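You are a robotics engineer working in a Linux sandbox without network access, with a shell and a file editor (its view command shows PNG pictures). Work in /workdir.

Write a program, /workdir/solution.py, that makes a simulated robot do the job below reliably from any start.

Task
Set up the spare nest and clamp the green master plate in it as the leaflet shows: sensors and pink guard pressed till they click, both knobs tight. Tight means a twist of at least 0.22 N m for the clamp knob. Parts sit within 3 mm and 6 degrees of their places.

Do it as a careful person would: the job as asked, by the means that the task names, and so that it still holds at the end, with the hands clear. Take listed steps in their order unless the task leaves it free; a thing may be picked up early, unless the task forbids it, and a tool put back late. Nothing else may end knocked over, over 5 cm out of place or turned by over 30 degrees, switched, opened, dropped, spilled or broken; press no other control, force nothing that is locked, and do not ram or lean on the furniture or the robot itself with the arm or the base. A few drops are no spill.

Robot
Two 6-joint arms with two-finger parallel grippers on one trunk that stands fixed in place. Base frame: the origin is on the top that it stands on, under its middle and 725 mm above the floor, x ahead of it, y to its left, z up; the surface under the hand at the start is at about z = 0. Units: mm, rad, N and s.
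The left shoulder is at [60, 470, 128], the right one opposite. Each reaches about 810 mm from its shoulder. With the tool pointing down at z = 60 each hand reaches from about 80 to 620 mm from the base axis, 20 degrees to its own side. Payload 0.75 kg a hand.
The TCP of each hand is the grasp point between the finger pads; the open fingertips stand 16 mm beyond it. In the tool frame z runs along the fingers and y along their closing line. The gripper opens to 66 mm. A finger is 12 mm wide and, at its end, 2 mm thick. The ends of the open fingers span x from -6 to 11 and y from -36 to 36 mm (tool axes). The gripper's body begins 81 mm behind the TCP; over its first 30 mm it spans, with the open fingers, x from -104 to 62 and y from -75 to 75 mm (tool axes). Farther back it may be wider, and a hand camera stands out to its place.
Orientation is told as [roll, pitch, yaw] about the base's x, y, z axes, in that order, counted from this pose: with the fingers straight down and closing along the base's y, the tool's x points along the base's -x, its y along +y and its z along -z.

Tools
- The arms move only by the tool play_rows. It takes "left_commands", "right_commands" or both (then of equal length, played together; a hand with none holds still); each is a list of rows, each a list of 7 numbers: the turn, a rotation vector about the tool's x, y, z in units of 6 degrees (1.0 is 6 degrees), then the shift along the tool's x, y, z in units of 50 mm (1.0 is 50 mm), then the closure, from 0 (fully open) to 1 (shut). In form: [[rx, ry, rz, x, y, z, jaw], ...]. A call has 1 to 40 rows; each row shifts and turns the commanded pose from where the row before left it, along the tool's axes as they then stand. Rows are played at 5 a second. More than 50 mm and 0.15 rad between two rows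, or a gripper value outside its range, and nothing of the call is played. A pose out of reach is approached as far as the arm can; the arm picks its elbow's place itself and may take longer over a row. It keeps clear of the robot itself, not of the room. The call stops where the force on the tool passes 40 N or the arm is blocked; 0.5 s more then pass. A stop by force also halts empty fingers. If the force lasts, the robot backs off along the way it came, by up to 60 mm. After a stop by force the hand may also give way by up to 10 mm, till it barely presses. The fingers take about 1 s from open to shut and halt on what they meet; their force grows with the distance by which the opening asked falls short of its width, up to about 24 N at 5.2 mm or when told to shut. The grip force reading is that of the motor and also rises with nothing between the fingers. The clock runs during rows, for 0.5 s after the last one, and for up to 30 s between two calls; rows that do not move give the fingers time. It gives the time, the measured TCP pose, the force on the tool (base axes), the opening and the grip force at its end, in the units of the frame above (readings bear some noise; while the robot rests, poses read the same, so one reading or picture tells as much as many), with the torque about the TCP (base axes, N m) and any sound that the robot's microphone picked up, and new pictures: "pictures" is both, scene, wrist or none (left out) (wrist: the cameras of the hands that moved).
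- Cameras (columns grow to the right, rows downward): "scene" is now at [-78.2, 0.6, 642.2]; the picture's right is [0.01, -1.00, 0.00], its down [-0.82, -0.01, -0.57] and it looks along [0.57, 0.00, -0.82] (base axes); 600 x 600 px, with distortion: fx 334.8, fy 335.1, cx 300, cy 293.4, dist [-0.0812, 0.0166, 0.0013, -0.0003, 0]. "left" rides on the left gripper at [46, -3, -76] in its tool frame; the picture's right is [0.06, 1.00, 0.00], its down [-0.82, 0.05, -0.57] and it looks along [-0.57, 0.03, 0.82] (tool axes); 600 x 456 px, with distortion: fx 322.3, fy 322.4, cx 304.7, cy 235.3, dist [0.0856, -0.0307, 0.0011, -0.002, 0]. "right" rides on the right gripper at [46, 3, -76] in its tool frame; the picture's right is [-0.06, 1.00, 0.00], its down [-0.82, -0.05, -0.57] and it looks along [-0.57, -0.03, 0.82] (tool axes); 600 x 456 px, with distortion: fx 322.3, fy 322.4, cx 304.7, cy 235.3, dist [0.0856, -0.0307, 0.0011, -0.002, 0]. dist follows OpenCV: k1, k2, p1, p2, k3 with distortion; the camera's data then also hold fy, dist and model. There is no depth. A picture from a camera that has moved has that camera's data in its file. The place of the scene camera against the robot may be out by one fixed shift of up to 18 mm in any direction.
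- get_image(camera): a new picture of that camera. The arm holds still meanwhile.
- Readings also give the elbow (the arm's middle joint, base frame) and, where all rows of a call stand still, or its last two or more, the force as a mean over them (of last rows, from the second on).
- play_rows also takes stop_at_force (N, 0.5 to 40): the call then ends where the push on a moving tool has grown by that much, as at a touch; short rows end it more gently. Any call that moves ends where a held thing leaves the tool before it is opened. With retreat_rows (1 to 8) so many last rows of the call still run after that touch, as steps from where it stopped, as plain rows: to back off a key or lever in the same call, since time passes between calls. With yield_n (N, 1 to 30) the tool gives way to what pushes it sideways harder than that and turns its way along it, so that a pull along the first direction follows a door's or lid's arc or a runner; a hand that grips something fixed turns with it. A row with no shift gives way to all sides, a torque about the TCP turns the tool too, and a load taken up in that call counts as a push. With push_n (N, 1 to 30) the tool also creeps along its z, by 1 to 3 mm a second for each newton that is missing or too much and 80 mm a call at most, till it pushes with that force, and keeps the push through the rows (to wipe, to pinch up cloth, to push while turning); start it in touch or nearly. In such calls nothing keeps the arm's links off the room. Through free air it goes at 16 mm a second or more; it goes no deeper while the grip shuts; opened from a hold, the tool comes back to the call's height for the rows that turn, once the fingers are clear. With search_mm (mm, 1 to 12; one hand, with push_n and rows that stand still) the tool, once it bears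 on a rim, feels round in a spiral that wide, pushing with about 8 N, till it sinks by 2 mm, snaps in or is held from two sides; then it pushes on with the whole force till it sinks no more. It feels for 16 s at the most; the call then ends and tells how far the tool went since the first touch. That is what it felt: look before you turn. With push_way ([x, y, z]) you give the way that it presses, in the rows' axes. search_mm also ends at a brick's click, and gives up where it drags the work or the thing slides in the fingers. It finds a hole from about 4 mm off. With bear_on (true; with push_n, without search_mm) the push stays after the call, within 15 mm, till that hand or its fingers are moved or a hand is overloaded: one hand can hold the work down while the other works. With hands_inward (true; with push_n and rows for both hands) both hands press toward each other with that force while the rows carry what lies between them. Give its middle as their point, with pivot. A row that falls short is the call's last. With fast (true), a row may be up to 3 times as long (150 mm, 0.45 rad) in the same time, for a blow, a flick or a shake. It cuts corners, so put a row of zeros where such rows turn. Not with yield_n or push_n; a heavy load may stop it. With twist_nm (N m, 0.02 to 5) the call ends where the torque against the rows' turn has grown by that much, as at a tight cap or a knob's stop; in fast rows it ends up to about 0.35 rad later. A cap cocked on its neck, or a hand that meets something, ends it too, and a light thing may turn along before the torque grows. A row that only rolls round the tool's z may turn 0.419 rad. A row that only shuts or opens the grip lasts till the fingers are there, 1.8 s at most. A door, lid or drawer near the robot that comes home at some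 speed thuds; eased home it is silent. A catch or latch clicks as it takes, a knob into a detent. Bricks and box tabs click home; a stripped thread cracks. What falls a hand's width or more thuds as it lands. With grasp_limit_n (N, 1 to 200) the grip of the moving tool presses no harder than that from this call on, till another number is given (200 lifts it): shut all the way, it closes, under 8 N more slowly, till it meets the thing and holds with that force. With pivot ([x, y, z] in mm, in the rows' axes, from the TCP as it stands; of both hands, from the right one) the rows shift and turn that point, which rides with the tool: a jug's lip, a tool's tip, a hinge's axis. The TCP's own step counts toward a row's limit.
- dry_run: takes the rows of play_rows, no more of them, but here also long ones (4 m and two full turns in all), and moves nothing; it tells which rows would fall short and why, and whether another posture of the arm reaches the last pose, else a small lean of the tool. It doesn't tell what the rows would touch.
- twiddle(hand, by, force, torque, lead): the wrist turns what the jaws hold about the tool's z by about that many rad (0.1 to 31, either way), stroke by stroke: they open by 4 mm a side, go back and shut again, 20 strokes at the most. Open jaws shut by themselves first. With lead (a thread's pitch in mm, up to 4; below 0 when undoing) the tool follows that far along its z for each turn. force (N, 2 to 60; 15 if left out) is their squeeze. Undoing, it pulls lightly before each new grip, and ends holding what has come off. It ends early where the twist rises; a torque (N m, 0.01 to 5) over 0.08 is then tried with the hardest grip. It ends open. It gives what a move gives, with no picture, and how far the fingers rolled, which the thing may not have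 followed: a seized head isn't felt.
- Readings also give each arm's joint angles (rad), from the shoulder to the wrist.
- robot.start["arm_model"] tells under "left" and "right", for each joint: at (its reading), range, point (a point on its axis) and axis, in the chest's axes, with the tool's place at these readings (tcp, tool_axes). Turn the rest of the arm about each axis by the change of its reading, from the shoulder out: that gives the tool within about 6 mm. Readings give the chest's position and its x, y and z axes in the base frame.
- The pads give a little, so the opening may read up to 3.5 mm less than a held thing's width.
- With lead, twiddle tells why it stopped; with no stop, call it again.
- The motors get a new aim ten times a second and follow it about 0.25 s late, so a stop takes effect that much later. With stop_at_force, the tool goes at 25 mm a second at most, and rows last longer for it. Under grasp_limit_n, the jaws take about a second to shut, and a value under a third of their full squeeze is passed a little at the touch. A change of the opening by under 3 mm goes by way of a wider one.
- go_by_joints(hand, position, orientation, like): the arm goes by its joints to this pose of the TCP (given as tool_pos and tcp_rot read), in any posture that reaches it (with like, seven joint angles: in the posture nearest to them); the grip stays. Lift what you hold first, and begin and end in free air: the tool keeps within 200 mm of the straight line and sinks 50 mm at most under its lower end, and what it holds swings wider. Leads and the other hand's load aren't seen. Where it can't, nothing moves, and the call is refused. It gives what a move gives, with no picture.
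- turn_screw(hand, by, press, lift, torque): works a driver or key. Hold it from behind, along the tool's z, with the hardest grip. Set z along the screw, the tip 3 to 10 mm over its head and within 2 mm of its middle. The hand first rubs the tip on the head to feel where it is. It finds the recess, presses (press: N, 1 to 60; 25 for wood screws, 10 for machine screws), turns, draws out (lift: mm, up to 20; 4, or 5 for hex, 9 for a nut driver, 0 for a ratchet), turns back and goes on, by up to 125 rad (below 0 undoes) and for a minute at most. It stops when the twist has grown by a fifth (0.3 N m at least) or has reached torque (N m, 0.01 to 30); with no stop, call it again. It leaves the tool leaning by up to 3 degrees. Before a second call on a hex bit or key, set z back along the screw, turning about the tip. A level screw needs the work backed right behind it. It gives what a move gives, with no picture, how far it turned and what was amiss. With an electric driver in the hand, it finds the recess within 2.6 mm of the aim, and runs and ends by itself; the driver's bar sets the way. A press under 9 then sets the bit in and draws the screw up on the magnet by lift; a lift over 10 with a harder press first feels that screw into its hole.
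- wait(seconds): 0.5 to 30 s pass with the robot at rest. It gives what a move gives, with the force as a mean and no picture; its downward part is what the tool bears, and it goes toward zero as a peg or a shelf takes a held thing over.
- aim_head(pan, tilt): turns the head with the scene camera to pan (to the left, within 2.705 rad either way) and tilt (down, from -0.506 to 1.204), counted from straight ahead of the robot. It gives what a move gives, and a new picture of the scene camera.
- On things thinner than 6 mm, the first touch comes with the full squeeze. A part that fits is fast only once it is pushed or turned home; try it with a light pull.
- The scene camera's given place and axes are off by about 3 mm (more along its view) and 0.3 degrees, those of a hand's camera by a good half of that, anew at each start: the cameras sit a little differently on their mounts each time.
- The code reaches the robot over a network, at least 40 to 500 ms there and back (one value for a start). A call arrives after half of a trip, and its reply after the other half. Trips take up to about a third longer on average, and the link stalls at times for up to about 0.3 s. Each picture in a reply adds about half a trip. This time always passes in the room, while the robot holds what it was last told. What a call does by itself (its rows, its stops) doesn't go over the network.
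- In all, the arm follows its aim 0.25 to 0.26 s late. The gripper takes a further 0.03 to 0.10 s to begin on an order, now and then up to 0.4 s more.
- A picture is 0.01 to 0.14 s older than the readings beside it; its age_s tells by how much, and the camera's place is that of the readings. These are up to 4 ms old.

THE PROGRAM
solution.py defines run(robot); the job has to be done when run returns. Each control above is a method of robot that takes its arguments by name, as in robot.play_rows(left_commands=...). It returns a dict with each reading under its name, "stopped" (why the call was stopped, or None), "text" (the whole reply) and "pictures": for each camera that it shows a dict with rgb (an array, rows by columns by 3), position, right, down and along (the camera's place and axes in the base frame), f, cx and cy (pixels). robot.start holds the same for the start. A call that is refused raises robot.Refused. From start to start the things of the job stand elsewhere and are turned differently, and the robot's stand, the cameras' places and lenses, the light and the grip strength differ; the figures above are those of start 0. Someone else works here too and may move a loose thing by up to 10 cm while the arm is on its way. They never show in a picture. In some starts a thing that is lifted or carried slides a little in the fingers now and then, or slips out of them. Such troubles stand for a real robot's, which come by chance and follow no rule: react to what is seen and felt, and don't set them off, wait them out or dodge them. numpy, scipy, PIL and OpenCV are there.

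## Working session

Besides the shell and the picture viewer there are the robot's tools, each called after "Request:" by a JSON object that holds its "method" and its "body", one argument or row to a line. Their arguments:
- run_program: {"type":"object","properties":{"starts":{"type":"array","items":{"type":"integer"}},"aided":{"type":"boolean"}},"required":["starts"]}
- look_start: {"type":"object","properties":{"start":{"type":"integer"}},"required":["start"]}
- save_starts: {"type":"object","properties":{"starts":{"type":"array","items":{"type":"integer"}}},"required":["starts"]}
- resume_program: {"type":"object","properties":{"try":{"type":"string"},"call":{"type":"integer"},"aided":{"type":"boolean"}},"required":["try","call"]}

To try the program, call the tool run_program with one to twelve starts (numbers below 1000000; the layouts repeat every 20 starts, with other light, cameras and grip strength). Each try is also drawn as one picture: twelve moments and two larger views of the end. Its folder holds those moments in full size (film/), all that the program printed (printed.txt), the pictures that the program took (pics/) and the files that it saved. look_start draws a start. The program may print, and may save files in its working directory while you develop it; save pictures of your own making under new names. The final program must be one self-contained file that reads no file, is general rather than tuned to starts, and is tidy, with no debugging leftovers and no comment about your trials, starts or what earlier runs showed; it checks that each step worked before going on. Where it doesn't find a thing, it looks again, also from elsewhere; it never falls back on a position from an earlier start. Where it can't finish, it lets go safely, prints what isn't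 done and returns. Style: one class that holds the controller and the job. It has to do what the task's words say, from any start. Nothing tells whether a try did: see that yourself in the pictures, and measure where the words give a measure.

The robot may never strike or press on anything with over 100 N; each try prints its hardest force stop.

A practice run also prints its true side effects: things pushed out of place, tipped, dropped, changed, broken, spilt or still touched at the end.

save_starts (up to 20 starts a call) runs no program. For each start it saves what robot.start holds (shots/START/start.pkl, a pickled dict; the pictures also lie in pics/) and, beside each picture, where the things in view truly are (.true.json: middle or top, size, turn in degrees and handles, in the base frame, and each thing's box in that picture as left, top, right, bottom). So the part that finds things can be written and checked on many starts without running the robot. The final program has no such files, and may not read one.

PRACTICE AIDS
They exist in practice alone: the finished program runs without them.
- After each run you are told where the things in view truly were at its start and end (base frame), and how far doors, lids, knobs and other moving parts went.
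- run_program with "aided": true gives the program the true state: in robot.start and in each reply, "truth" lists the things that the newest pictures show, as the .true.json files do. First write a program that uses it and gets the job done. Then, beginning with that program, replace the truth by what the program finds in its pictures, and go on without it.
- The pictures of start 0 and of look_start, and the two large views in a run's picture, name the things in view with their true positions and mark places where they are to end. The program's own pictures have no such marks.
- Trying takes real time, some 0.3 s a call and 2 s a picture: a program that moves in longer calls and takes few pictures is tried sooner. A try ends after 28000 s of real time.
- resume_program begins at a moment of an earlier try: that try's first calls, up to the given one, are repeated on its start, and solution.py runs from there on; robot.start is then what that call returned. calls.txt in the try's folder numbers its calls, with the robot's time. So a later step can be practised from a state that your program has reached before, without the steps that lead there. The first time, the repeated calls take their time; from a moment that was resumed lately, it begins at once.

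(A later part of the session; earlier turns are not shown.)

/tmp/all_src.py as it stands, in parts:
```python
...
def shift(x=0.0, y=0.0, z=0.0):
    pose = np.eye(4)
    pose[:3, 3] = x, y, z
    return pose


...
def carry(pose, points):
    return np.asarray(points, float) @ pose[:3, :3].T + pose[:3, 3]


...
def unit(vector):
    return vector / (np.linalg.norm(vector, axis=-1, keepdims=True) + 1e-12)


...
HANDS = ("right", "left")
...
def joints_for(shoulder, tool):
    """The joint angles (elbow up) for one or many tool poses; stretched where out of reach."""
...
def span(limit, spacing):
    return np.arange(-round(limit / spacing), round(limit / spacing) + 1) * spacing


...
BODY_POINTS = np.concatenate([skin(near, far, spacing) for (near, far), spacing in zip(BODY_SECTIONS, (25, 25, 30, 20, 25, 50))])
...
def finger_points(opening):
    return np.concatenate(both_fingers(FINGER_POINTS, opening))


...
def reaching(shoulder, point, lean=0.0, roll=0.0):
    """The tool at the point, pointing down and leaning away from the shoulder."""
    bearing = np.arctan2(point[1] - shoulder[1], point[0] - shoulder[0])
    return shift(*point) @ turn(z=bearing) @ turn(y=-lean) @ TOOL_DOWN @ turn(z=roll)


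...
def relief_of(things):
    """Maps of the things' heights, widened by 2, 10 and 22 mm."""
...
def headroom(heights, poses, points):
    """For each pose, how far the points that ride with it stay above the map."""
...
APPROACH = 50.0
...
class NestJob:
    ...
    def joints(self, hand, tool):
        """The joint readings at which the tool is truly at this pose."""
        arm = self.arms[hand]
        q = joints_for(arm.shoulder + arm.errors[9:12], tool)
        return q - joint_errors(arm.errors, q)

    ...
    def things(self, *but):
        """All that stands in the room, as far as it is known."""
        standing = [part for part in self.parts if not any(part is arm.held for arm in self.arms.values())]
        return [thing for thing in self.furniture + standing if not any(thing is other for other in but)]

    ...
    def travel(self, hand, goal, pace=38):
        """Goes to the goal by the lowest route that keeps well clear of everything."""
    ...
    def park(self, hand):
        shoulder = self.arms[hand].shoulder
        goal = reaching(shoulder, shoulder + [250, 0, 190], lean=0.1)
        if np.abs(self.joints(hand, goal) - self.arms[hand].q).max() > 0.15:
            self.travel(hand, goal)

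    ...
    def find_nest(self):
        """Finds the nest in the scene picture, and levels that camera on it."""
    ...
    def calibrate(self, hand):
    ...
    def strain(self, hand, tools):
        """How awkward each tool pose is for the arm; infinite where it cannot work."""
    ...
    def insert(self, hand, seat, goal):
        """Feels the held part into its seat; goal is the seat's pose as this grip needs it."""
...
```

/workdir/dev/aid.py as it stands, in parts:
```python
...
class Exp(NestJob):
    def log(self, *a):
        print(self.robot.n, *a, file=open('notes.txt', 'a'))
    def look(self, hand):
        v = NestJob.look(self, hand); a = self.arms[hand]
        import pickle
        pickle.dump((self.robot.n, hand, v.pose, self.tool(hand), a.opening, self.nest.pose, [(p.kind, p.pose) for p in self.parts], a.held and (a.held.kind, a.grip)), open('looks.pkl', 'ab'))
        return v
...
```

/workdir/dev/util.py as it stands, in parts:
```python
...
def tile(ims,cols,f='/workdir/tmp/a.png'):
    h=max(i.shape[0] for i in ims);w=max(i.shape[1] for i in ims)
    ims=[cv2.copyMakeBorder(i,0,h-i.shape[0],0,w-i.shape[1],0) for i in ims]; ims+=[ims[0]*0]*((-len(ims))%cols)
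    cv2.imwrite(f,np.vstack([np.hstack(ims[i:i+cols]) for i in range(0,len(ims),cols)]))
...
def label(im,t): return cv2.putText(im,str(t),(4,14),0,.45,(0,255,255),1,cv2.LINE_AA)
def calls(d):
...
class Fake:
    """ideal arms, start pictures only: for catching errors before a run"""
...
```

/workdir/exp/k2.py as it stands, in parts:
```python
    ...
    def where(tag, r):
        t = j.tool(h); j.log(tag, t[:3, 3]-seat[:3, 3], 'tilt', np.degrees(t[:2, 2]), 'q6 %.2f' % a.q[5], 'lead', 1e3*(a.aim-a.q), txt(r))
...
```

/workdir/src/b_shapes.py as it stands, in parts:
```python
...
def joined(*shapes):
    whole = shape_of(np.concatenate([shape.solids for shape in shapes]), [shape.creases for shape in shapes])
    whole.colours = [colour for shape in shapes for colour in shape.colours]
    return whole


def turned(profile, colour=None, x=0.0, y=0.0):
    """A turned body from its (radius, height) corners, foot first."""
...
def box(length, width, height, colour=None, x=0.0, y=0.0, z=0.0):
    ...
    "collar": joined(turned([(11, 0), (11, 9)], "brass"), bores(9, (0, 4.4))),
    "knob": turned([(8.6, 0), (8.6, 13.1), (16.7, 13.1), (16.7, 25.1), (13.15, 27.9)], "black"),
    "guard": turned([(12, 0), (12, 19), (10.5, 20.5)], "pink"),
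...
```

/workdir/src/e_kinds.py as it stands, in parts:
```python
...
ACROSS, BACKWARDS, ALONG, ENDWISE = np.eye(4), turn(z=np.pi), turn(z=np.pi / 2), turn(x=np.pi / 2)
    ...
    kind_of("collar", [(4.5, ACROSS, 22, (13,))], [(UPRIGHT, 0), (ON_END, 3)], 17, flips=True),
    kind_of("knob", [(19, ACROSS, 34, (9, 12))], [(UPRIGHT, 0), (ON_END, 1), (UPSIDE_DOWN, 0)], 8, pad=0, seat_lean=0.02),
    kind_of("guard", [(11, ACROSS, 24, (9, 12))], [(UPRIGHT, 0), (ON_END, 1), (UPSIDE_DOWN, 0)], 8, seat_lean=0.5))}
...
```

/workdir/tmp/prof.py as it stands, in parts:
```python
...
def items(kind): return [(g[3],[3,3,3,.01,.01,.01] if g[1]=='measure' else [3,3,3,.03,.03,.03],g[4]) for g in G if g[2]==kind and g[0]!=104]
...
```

```bash
cd /workdir; cut -c1-480 runs/017_start0/notes.txt | sed 's/right_//g; s/right joints allow.*\] *//; s/contact_force[^|]*|//'; cat runs/017_start0/printed.txt; ls runs/017_start0/pics; python - <<'E'
import cv2,glob,numpy as np
F=sorted(glob.glob('/workdir/runs/017_start0/pics/*right.png'))[-3:-1]
cv2.imwrite('/workdir/tmp/a.png',np.hstack([cv2.resize(cv2.imread(f)[::-1,::-1][60:400,150:450],None,fx=2.5,fy=2.5,interpolation=cv2.INTER_CUBIC) for f in F]))
E
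```

```text
1 undo [ 0.07  3.2  38.46] tilt [-0.68 -0.35] q6 -2.79 lead [ -0.82   6.75   8.77   0.36  -6.27 -15.  ] time_s: 211.3 |  torque: [-0.18, 0.34, -0.09] | grip_width: 32.4 | grasp_force: 23.9 | 
2 first [ 0.05 -0.14 36.89] tilt [-1.1  -0.82] q6 2.78 lead [  3.32   8.17   0.87   0.57 -10.65  17.95] time_s: 214.8 |  torque: [-0.1, 0.36, 0.04] | grip_width: 32.6 | grasp_force: 24.1 | 
3 relieved [-0.05 -0.13 36.71] tilt [-1.24 -0.83] q6 2.79 lead [ 0.51 -5.74  5.33 -1.71 -2.61 -3.38] time_s: 214.8 |  torque: [-0.1, 0.36, 0.04] | grip_width: 32.6 | grasp_force: 24.1 | 
4 back [-0.43 -0.68 32.08] tilt [-1.52 -1.11] q6 -2.80 lead [ 0.73 -9.9  -2.83 -1.87  2.88 -4.78] time_s: 220.3 |  torque: [-0.05, -0.03, -0.01] | grip_width: 48.3 | grasp_force: 0.0 | 
5 turn [-0.01 -1.07 31.  ] tilt [-1.66 -1.14] q6 2.78 lead [  2.38 -12.17  -2.42  -3.39   2.63  17.67] time_s: 224.4 |  torque: [0.35, -0.05, 0.1] | grip_width: 32.3 | grasp_force: 24.0 | 
6 back [-0.53 -1.56 30.45] tilt [-1.82 -1.38] q6 -2.79 lead [  1.97 -13.54  -1.89  -2.55  -1.37 -12.13] time_s: 228.4 |  torque: [-0.12, 0.18, 0.0] | grip_width: 48.2 | grasp_force: 0.1 | 
7 turn [-0.22 -0.97 30.26] tilt [-1.7  -1.28] q6 2.79 lead [  1.55 -14.14  -1.38  -2.26   1.37   9.92] time_s: 232.7 |  torque: [0.13, 0.2, 0.02] | grip_width: 32.6 | grasp_force: 24.3 | 
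8 back [-1.35 -2.13 27.28] tilt [-1.94 -1.71] q6 -2.79 lead [  0.69 -15.13  -9.81  -0.25   2.36  -8.69] time_s: 236.6 |  torque: [-0.22, 0.06, -0.04] | grip_width: 47.3 | grasp_force: 0.1 | 
9 turn [-0.52 -2.23 26.71] tilt [-2.17 -1.74] q6 2.78 lead [  2.9  -20.7   -1.81  -2.69  -3.17  16.25] time_s: 240.6 |  torque: [0.28, 0.17, 0.05] | grip_width: 32.5 | grasp_force: 23.4 | 
10 back [-0.32 -1.64 24.76] tilt [-1.93 -1.76] q6 -2.79 lead [  1.23 -21.49  -6.78   0.5    5.13 -11.42] time_s: 244.6 |  torque: [-0.1, 0.09, -0.03] | grip_width: 47.6 | grasp_force: 0.1 | 
11 turn [ 0.11 -0.95 24.5 ] tilt [-2.01 -1.68] q6 2.78 lead [  1.67 -25.4   -0.63  -1.46   2.97  16.63] time_s: 248.7 |  torque: [0.37, 0.11, 0.04] | grip_width: 32.5 | grasp_force: 24.0 | 
12 back [-0.52 -2.03 24.87] tilt [-2.18 -1.89] q6 -2.79 lead [  2.07 -23.9   -2.26  -1.15  -1.57  -9.89] time_s: 252.7 |  torque: [0.06, 0.01, -0.01] | grip_width: 47.3 | grasp_force: 0.0 | 
13 turn [-0.09 -1.62 24.65] tilt [-2.12 -1.58] q6 2.79 lead [  3.2  -22.33  -5.68  -3.95   4.9   12.93] time_s: 257.0 |  torque: [0.32, 0.27, 0.07] | grip_width: 32.3 | grasp_force: 24.1 | 
14 back [-0.51 -1.83 24.91] tilt [-2.19 -1.76] q6 -2.79 lead [  2.45 -23.21  -3.32  -2.81   0.29 -11.66] time_s: 260.9 |  torque: [0.01, 0.09, -0.05] | grip_width: 48.2 | grasp_force: 0.0 | 
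15 turn [ 0.5  -1.56 24.58] tilt [-1.84 -1.65] q6 2.34 lead [  0.   -28.    -6.     0.     0.35   0.  ] time_s: 265.0 |  torque: [-0.14, 0.07, -0.63] | grip_width: 32.7 | grasp_force: 23.7 | | stopped in row 15 (right hand): the torque grew by the amount asked; the commanded pose is now the measured one
16 back [ 0.69 -1.96 24.65] tilt [-1.84 -1.76] q6 -0.04 lead [  0.25 -28.56  -4.82   1.42  -1.72  37.85] time_s: 267.4 |  torque: [0.19, -0.2, 0.01] | grip_width: 48.4 | grasp_force: 0.1 | 
17 measure knob share 0.63 n 66 step [-0.12 -0.66 -0.1 ] [ 0.9  -0.27  0.  ]
17    knob at [-0.05 -0.43  3.9 ] [-0.27 -0.9 ]
18 again 0.3 [-0.8  -0.92 24.22] tilt [-2.04 -1.64] q6 0.02 lead [  0.   -28.    -6.     0.     0.36   0.  ] time_s: 269.6 |  torque: [-0.21, 0.17, -0.59] | grip_width: 32.7 | grasp_force: 23.8 | | stopped in row 4 (right hand): the torque grew by the amount asked; the commanded pose is now the measured one
19 back [-0.69 -1.21 22.22] tilt [-2.08 -1.66] q6 -0.05 lead [  0.58 -28.61 -11.6   -0.16   5.86  45.01] time_s: 271.0 |  torque: [-0.28, 0.1, -0.02] | grip_width: 48.3 | grasp_force: 0.0 | 
20 measure knob share 0.58 n 62 step [-0.42 -1.08 -0.39] [ 0.86 -0.42  0.  ]
20    knob at [-0.31 -0.85  3.61] [-0.42 -0.86]
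21 again 0.3 [-3.58 -4.12 22.61] tilt [-2.81 -2.42] q6 0.05 lead [  0.   -27.94  -6.     0.     0.45   0.  ] time_s: 273.3 |  torque: [0.16, -0.27, -0.7] | grip_width: 32.1 | grasp_force: 23.9 | | stopped in row 3 (right hand): the torque grew by the amount asked; the commanded pose is now the measured one
22 back [-1.61 -1.68 21.79] tilt [-2.26 -1.84] q6 -0.05 lead [ -0.44 -29.96  -4.57   0.13  14.89  51.65] time_s: 274.8 |  torque: [0.18, -0.24, 0.01] | grip_width: 47.8 | grasp_force: 0.1 | 
23 measure knob share 0.62 n 66 step [-0.81 -0.79 -0.26] [ 0.88  0.64 -0.  ]
23    knob at [-0.98 -0.56  3.74] [ 0.64 -0.88]
24 again 0.6 [-7.39 -0.37 22.23] tilt [-3.02 -2.19] q6 0.78 lead [  0.   -27.95  -6.     0.     0.45   0.  ] time_s: 280.3 |  torque: [0.19, -0.21, -0.37] | grip_width: 31.4 | grasp_force: 24.2 | | stopped in row 11 (right hand): the torque grew by the amount asked; the commanded pose is now the measured one
25 back [-7.29 -0.67 22.32] tilt [-2.99 -2.18] q6 -0.02 lead [  0.36 -26.75  -7.81   0.41   1.48  17.45] time_s: 281.9 |  torque: [-0.07, 0.06, -0.01] | grip_width: 48.1 | grasp_force: 0.2 | 
26 measure knob share 0.64 n 63 step [-0.87 -1.03 -0.17] [ 0.76 -0.21 -0.  ]
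26    knob at [-0.81 -0.83  3.83] [-0.21 -0.76]
27 again 1.5 [-19.18  17.64  23.29] tilt [-2.95  0.07] q6 1.80 lead [  0.   -27.99  -6.     0.     0.3    0.  ] time_s: 286.2 |  torque: [0.05, 0.06, -0.03] | grip_width: 0.0 | grasp_force: 18.5 | | stopped in row 12 (right hand): the held thing left the tool; the commanded pose is now the measured one
34 measure knob share 0.77 n 86 step [-1.07 -1.81 -2.12] [ 0.48 -0.24 -0.  ]
34    knob at [-1.01 -1.69  1.88] [-0.24 -0.48]
143_right.json
143_right.png
146_right.json
146_right.png
149_right.json
149_right.png
153_right.json
153_right.png
159_right.json
159_right.png
161_right.json
161_right.png
162_right.json
162_right.png
164_scene.json
164_scene.png
```

View /workdir/tmp/a.png

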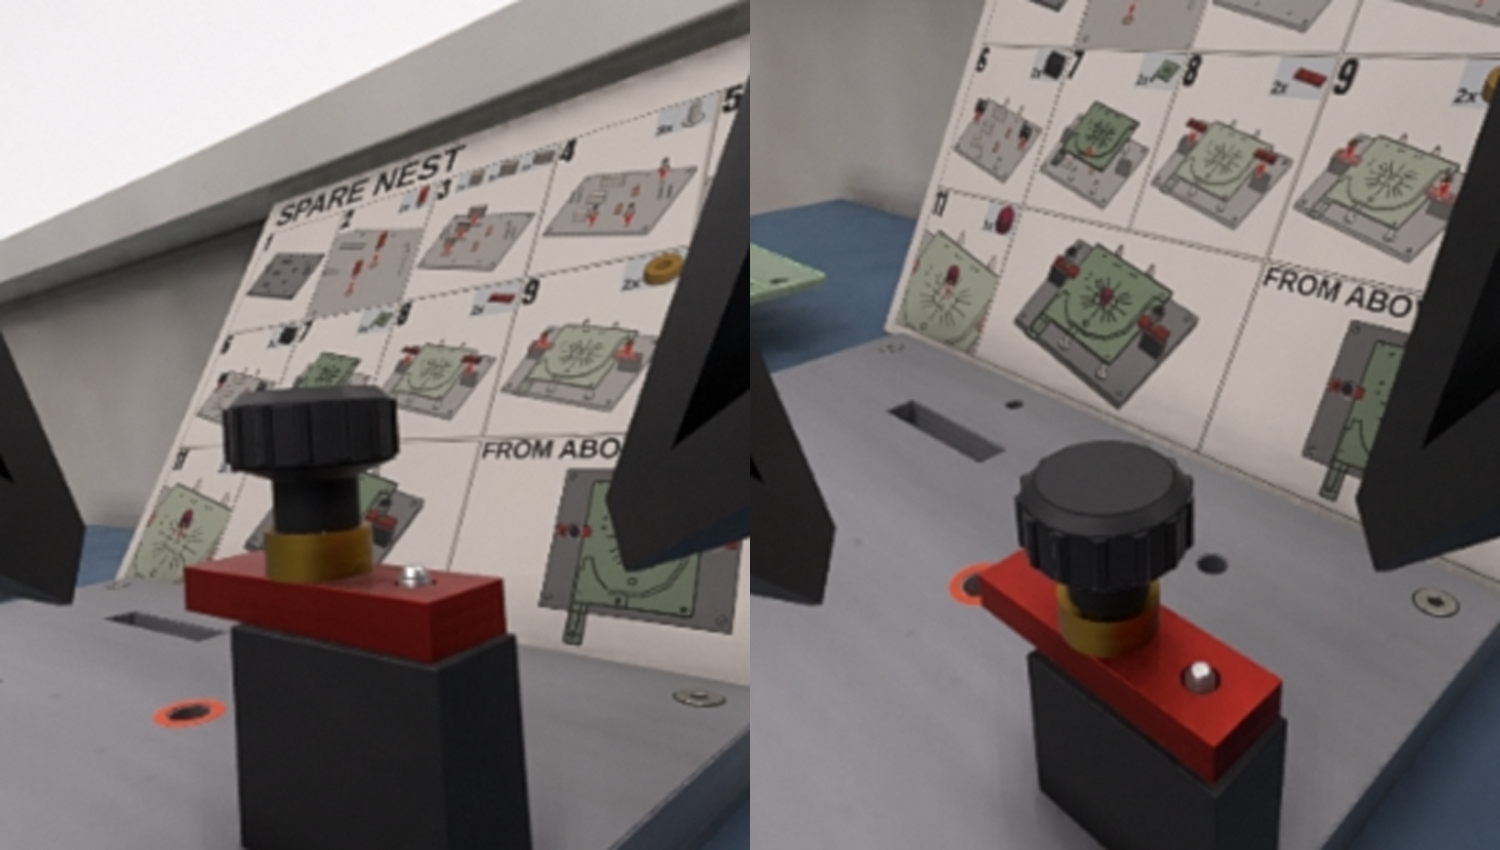

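```bash
cd /workdir; for d in runs/*; do echo -n "$(basename $d):$(ls $d/pics/*.png 2>/dev/null | wc -l) "; done; echo; ls tmp lib exp; cat tmp/lk.py; df -h /workdir | tail -1
```

```text
002_start0:12 003_start0:15 004_start0:4 005_start0:37 006_start0:3 006_start1:3 007_start0:17 007_start12:3 007_start3:3 007_start6:3 007_start9:3 008_start0:17 008_start3:17 009_start0:40 009_start3:40 010_start0:3 011_start0:3 012_start0:3 013_start0:33 014_start0:38 014_start20:32 014_start40:56 014_start60:48 014_start80:38 015_start0:32 015_start20:53 015_start40:41 015_start60:42 015_start80:47 016_start0:9 017_start0:8 
exp:
e1.py
e10.py
e11.py
e2.py
e3.py
e4.py
e5.py
e6.py
e7.py
e8.py
e9.py
k1.py
k2.py

lib:
ex.py
geo.py
kin.py
plot.py
vis.py

tmp:
V.pkl
V2.pkl
a.png
aimlog.py
an3.py
an4.py
an5.py
b.png
ba.py
ba2.py
c.png
dist.png
elev.py
err.py
fing.py
fing2.py
grab.py
grip.py
ik.pkl
ikfit.py
ikfit2.py
lag.py
lag2.py
lag3.py
lag4.py
lag5.py
leads.py
leaflet.png
lk.py
log.pkl
m0.png
m12.png
m16.png
m4.png
m8.png
nestba.py
plateba.py
prof.py
prof2.py
rec.pkl
state.py
stitch.py
t1.py
v1.py
v2.py
views13.pkl
exec(open('/workdir/dev/util.py').read())
def looks(d):
    L=calls(d); f=open(d+'/looks.pkl','rb'); out=[]
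    while True:
        try: n,hand,pose,tool,op,nest,parts,held=pickle.load(f)
        except EOFError: break
        p=dict(L[n][2]['pictures'][hand]); p['rgb']=cv2.imread(p['file'])[...,::-1]
        v=view_of(p,pose); mask_fingers(v,tool,op)
        out.append(SimpleNamespace(n=n,hand=hand,view=v,tool=tool,opening=op,nest=nest,parts=parts,held=held))
    return out
/dev/vda        252G  2.2G   79G   3% /
```

```bash
cd /workdir; python - <<'E'
import sys; sys.path.insert(0,'dev')
from util import *
ims=[]
for i in (0,1,4,5,13,17):
    im=cv2.imread(f'shots/{i}/pics/000_scene.png')[130:470]; ims.append(label(np.ascontiguousarray(im),i))
tile(ims,3)
E
```

```text
(no output)
```

View /workdir/tmp/a.png

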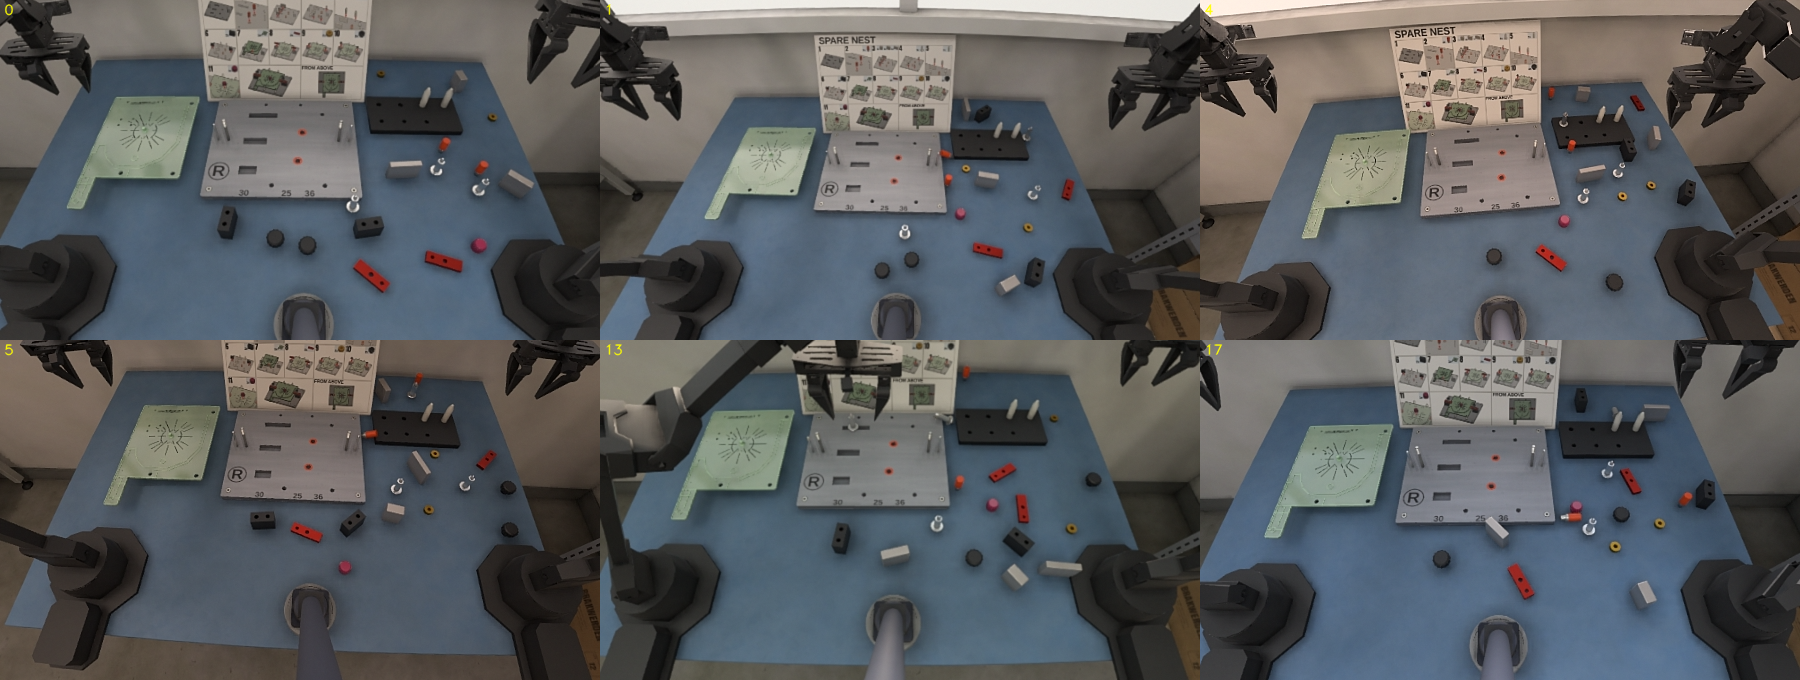

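```bash
cd /workdir; python - <<'E'
import sys; sys.path.insert(0,'dev')
from util import *
for d in sorted(glob.glob('runs/01[345]*')):
    L=calls(d)
    for n,(name,a,o) in enumerate(L):
        if isinstance(o,dict) and (o.get('heard') or 'left the' in str(o.get('stopped'))):
            h='right' if 'right_commands' in a else 'left'
            print(d[5:],n,o.get('heard'),'|',str(o.get('stopped'))[:70],o[h+'_tool_pos'],{k:v for k,v in a.items() if 'comm' not in k and 'way' not in k})
E
tail -22 runs/015_start60/notes.txt | cut -c1-150
```

```text
013_start0 34 snap | stopped in row 2 (right hand): it sank and bears again, or is held fro [355.2, 13.0, 34.5] {'push_n': 10, 'search_mm': 5}
013_start0 114 None | stopped in row 10 (right hand): the held thing left the tool; the comm [413.8, -92.9, 150.2] {}
014_start0 32 snap | None [357.5, 15.3, 33.7] {'push_n': 12}
015_start60 74 snap | None [358.8, 17.2, 31.6] {}
164 held post share 0.83 n 45 step [-0.02  0.    0.03] [-0.01  0.    0.  ]
164 nest nest share 0.91 n 117 step [1.24 0.83 0.85] [0.08 0.04 0.32]
167    TRIAL (0, -2) [ 0.29 -2.02 16.32] [ 0.11 -0.08 -0.08]
168    stirred [-0.97 -1.26  0.83] [-0.22  0.4   0.02]
170 held post share 0.77 n 41 step [-0.59  0.01  0.19] [-0.05 -2.63  0.03]
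170 nest nest share 0.86 n 117 step [1.17 0.86 1.16] [0.1  0.03 0.32]
172    TRIAL (2.2, 2.2) [ 1.49  2.22 15.29] [ 0.13  0.14 -0.1 ]
173    stirred [1.95 1.86 2.65] [-0.37  0.3   0.24]
175 held post share 0.69 n 36 step [-1.21 -0.03  0.6 ] [ 0.08 -3.21 -0.04]
175 nest nest share 0.86 n 24 step [2.53 0.91 3.96] [-0.03 -0.    0.1 ]
179    TRIAL (-2.2, -2.2) [-2.11 -2.65 10.74] [ 0.04 -0.11 -0.26]
180    stirred [ 0.58  0.96 10.53] [ 0.93 -0.73  0.1 ]
183 held post share 0.26 n 13 step [-0.02  0.   -0.08] [-0.02  0.28  0.01]
183 nest nest share 0.48 n 14 step [3.42 2.55 2.54] [-0.08  0.05  0.07]
187    above [-4.67 -6.28 -5.75] [-1.69  1.33 -0.29]
188    stirred [ 1.18  3.03 11.46] [ 0.9  -0.7  -0.11]
190 held post share 0.34 n 17 step [-0.24 -0.03 -0.31] [-0.    0.03 -0.  ]
190 nest nest share 0.10 n 1 step [ 2.66 -0.    2.67] [-0.06 -0.01  0.06]
194    above [ 1.1   1.33 15.04] [ 0.61 -0.53  0.  ]
195    stirred [-0.38 -1.07 -6.47] [-0.67  0.48  0.36]
196    pushed [-0.23 -1.1  -1.89] [-0.37  0.39 -0.25]
199 measure post share 0.36 n 28 step [-0.13 -0.79  0.41] [-0.01 -0.01 -0.  ]
```

```bash
cd /workdir; python - <<'E'
import re
s=open('src/b_shapes.py').read()
s=s.replace('turned([(8.6, 0), (8.6, 13.1), (16.7, 13.1), (16.7, 25.1), (13.15, 27.9)], "black")','turned([(8.6, 0), (8.6, 15.4), (16.7, 15.4), (16.7, 27.4), (13.15, 30.2)], "black")')
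s+='''RACK = box(125, 238, 15, "black")
RAILS = box(210, 190, 36, x=-9)
LEAFLET = joined(*[box(200 - 12 * tier, 436, 18 * tier + 18, x=265 + 6 * tier, y=-6) for tier in range(15)])
POLE = turned([(58, 0), (58, 25), (42, 25), (42, 700)])
ARM_BASE = turned([(108, 0), (108, 15), (75, 15), (75, 175)])
'''
open('src/b_shapes.py','w').write(s)
s=open('src/e_kinds.py').read()
s=s.replace('[(19, ACROSS, 34, (9, 12))]','[(21.5, ACROSS, 34, (9, 12))]')
open('src/e_kinds.py','w').write(s)
E
cat > exp/s1.py <<'E'

def viewpoint(self, hand, point, height, bearing=None):
    arm, relief = self.arms[hand], relief_of(self.things())
    target = carry(arm.mount, [0, -0.2 * height, height])
    tools = np.array([reaching(arm.shoulder, point, lean, roll) @ shift(*-target) for lean in np.arange(-0.4, 0.65, 0.1) for roll in span(2.7, 0.3)])
    sights = unit(carry(np.eye(4), (tools @ arm.mount)[:, :3, 3]) - point)
    cost = 0.3*self.strain(hand, shift(z=-APPROACH) @ tools) + 10 * (sights[:, 2] - 0.9) ** 2 * 10
    cost += 0.1*np.abs(joints_for(arm.shoulder, tools)[:, 5] - arm.q[5])
    cost += np.where(headroom(relief.wide, tools, np.r_[finger_points(66), BODY_POINTS]) > 20, 0, np.inf)
    return tools[np.argmin(cost)], cost.min()
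def run(robot):
    j = Exp(robot)
    j.furniture = [SimpleNamespace(kind='bench', shape=box(2000, 2000, 100), pose=np.eye(4))]
    for h in HANDS: j.park(h)
    j.find_nest()
    for h in HANDS: j.calibrate(h)
    j.furniture += [SimpleNamespace(kind='wall', shape=box(100, 2000, 900), pose=shift(800, 0, 0)), SimpleNamespace(kind='leaflet', shape=LEAFLET, pose=j.nest.pose),
                    SimpleNamespace(kind='pole', shape=POLE, pose=shift(*np.mean([a.errors[9:11] for a in j.arms.values()], 0)))]
    j.furniture += [SimpleNamespace(kind='base', shape=ARM_BASE, pose=shift(*(a.shoulder+a.errors[9:12])[:2])) for a in j.arms.values()]
    pickle_ = __import__('pickle'); pickle_.dump({k: v for k, v in vars(j).items() if k != 'robot'}, open('state.pkl', 'wb'))
    for h, pts in (('right', [(280, -470), (450, -470), (620, -470), (620, -300), (450, -300), (280, -300), (110, -300), (110, -130), (280, -130), (450, -130), (450, 40), (280, 40), (110, 40)]),
                   ('left', [(110, 210), (280, 210), (400, 380)])):
        for p in pts:
            t, c = viewpoint(j, h, np.array([*p, 0.]), 290); j.log(p, c, t[:3, 3], j.joints(h, t))
            if np.isfinite(c):
                try: j.travel(h, t); j.look(h)
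                except RuntimeError as e: j.log(e)
        j.park(h)
E
./mk.sh dev/aid.py exp/s1.py; cat dev/dry.py; WHICH=20 python - <<'E'
import sys; sys.path.insert(0,'/workdir/dev')
from util import *
exec(open('/workdir/dev/aid.py').read()); exec(open('/workdir/exp/s1.py').read())
os.makedirs('/tmp/dry',exist_ok=True); os.chdir('/tmp/dry'); os.system('rm -f notes.txt')
Exp.calibrate=lambda s,h:None
run(Fake(0)); print(open('notes.txt').read())
E
```

```text
exec(open('/workdir/dev/util.py').read()); exec(open('/workdir/dev/aid.py').read()); exec(open(sys.argv[1]).read())
r=Fake(int(sys.argv[2]) if len(sys.argv)>2 else 0)
os.makedirs('/tmp/dry',exist_ok=True); os.chdir('/tmp/dry'); os.system('rm -f *')
Exp.sight_nest=lambda s,h,v,d: s.arms[h].sightings.append(0); Exp.fit_errors=lambda *a:0
def _fit(views,shape,expected,*a,**k): return SimpleNamespace(pose=expected,share=1.,count=100,step=np.zeros(6),covariance=np.eye(6))
_fn=Exp.find_nest
def fn(s):
    global fit_shape
    _fn(s); fit_shape=_fit
Exp.find_nest=fn
t0=time.time(); run(r); print('calls',r.n,'rows',r.rows,'cpu',time.time()-t0); os.system('grep -v share notes.txt | cut -c1-150')
3 (280, -470) 0.025151887869929737 [ 206.43 -465.82  194.47] [ 0.03 -0.72  2.29  0.    1.58  0.03]
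5 (450, -470) 0.024779083792977795 [ 376.43 -465.82  194.47] [ 0.01 -0.13  1.83  0.    1.44  0.01]
7 (620, -470) 0.02357379977839964 [ 546.43 -465.82  194.47] [0.01 0.46 1.02 0.   1.65 0.01]
9 (620, -300) 0.023039540284951348 [ 548.39 -317.37  194.47] [0.3  0.59 0.82 0.   1.74 0.01]
11 (450, -300) 0.02338408609631397 [ 380.89 -325.56  194.47] [ 0.42 -0.02  1.71  0.    1.45  0.01]
13 (280, -300) 0.023884018268364206 [ 219.22 -341.67  194.47] [ 0.68 -0.51  2.16  0.    1.49  0.02]
15 (110, -300) 0.1686977576125217 [  40.23 -323.7   194.47] [ 1.7  -0.72  2.28  0.    1.57  1.32]
17 (110, -130) 0.0505637320736014 [  37.35 -142.31  194.47] [ 1.64 -0.09  1.79  0.    1.44  1.42]
19 (280, -130) 0.04353052012433618 [ 208.8  -111.03  194.47] [1.18 0.1  1.56 0.   1.48 1.38]
21 (450, -130) 0.04324314693754194 [386.79 -92.13 194.47] [0.86 0.53 0.92 0.   1.69 1.34]
23 (450, 40) 0.20938537941770907 [376.03 -14.36 186.6 ] [ 0.97  0.72  0.6  -0.    1.71  0.35]
25 (280, 40) 0.02468268079859361 [229.01 -13.2  194.47] [1.22 0.47 1.02 0.   1.65 0.35]
27 (110, 40) 0.1309522282789505 [141.75 -26.5  194.47] [ 1.39  0.32  1.25  0.    1.57 -0.68]
30 (110, 210) 0.02427264651129217 [ 90.98 279.94 194.32] [-1.41 -0.55  2.19  0.    1.5  -0.03]
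32 (280, 210) 0.02224277007727214 [229.14 261.65 194.32] [-0.89 -0.29  1.99  0.    1.44 -0.02]
34 (400, 380) 0.02149646927652952 [328.73 393.23 194.32] [-0.28 -0.25  1.96  0.    1.44 -0.02]
```

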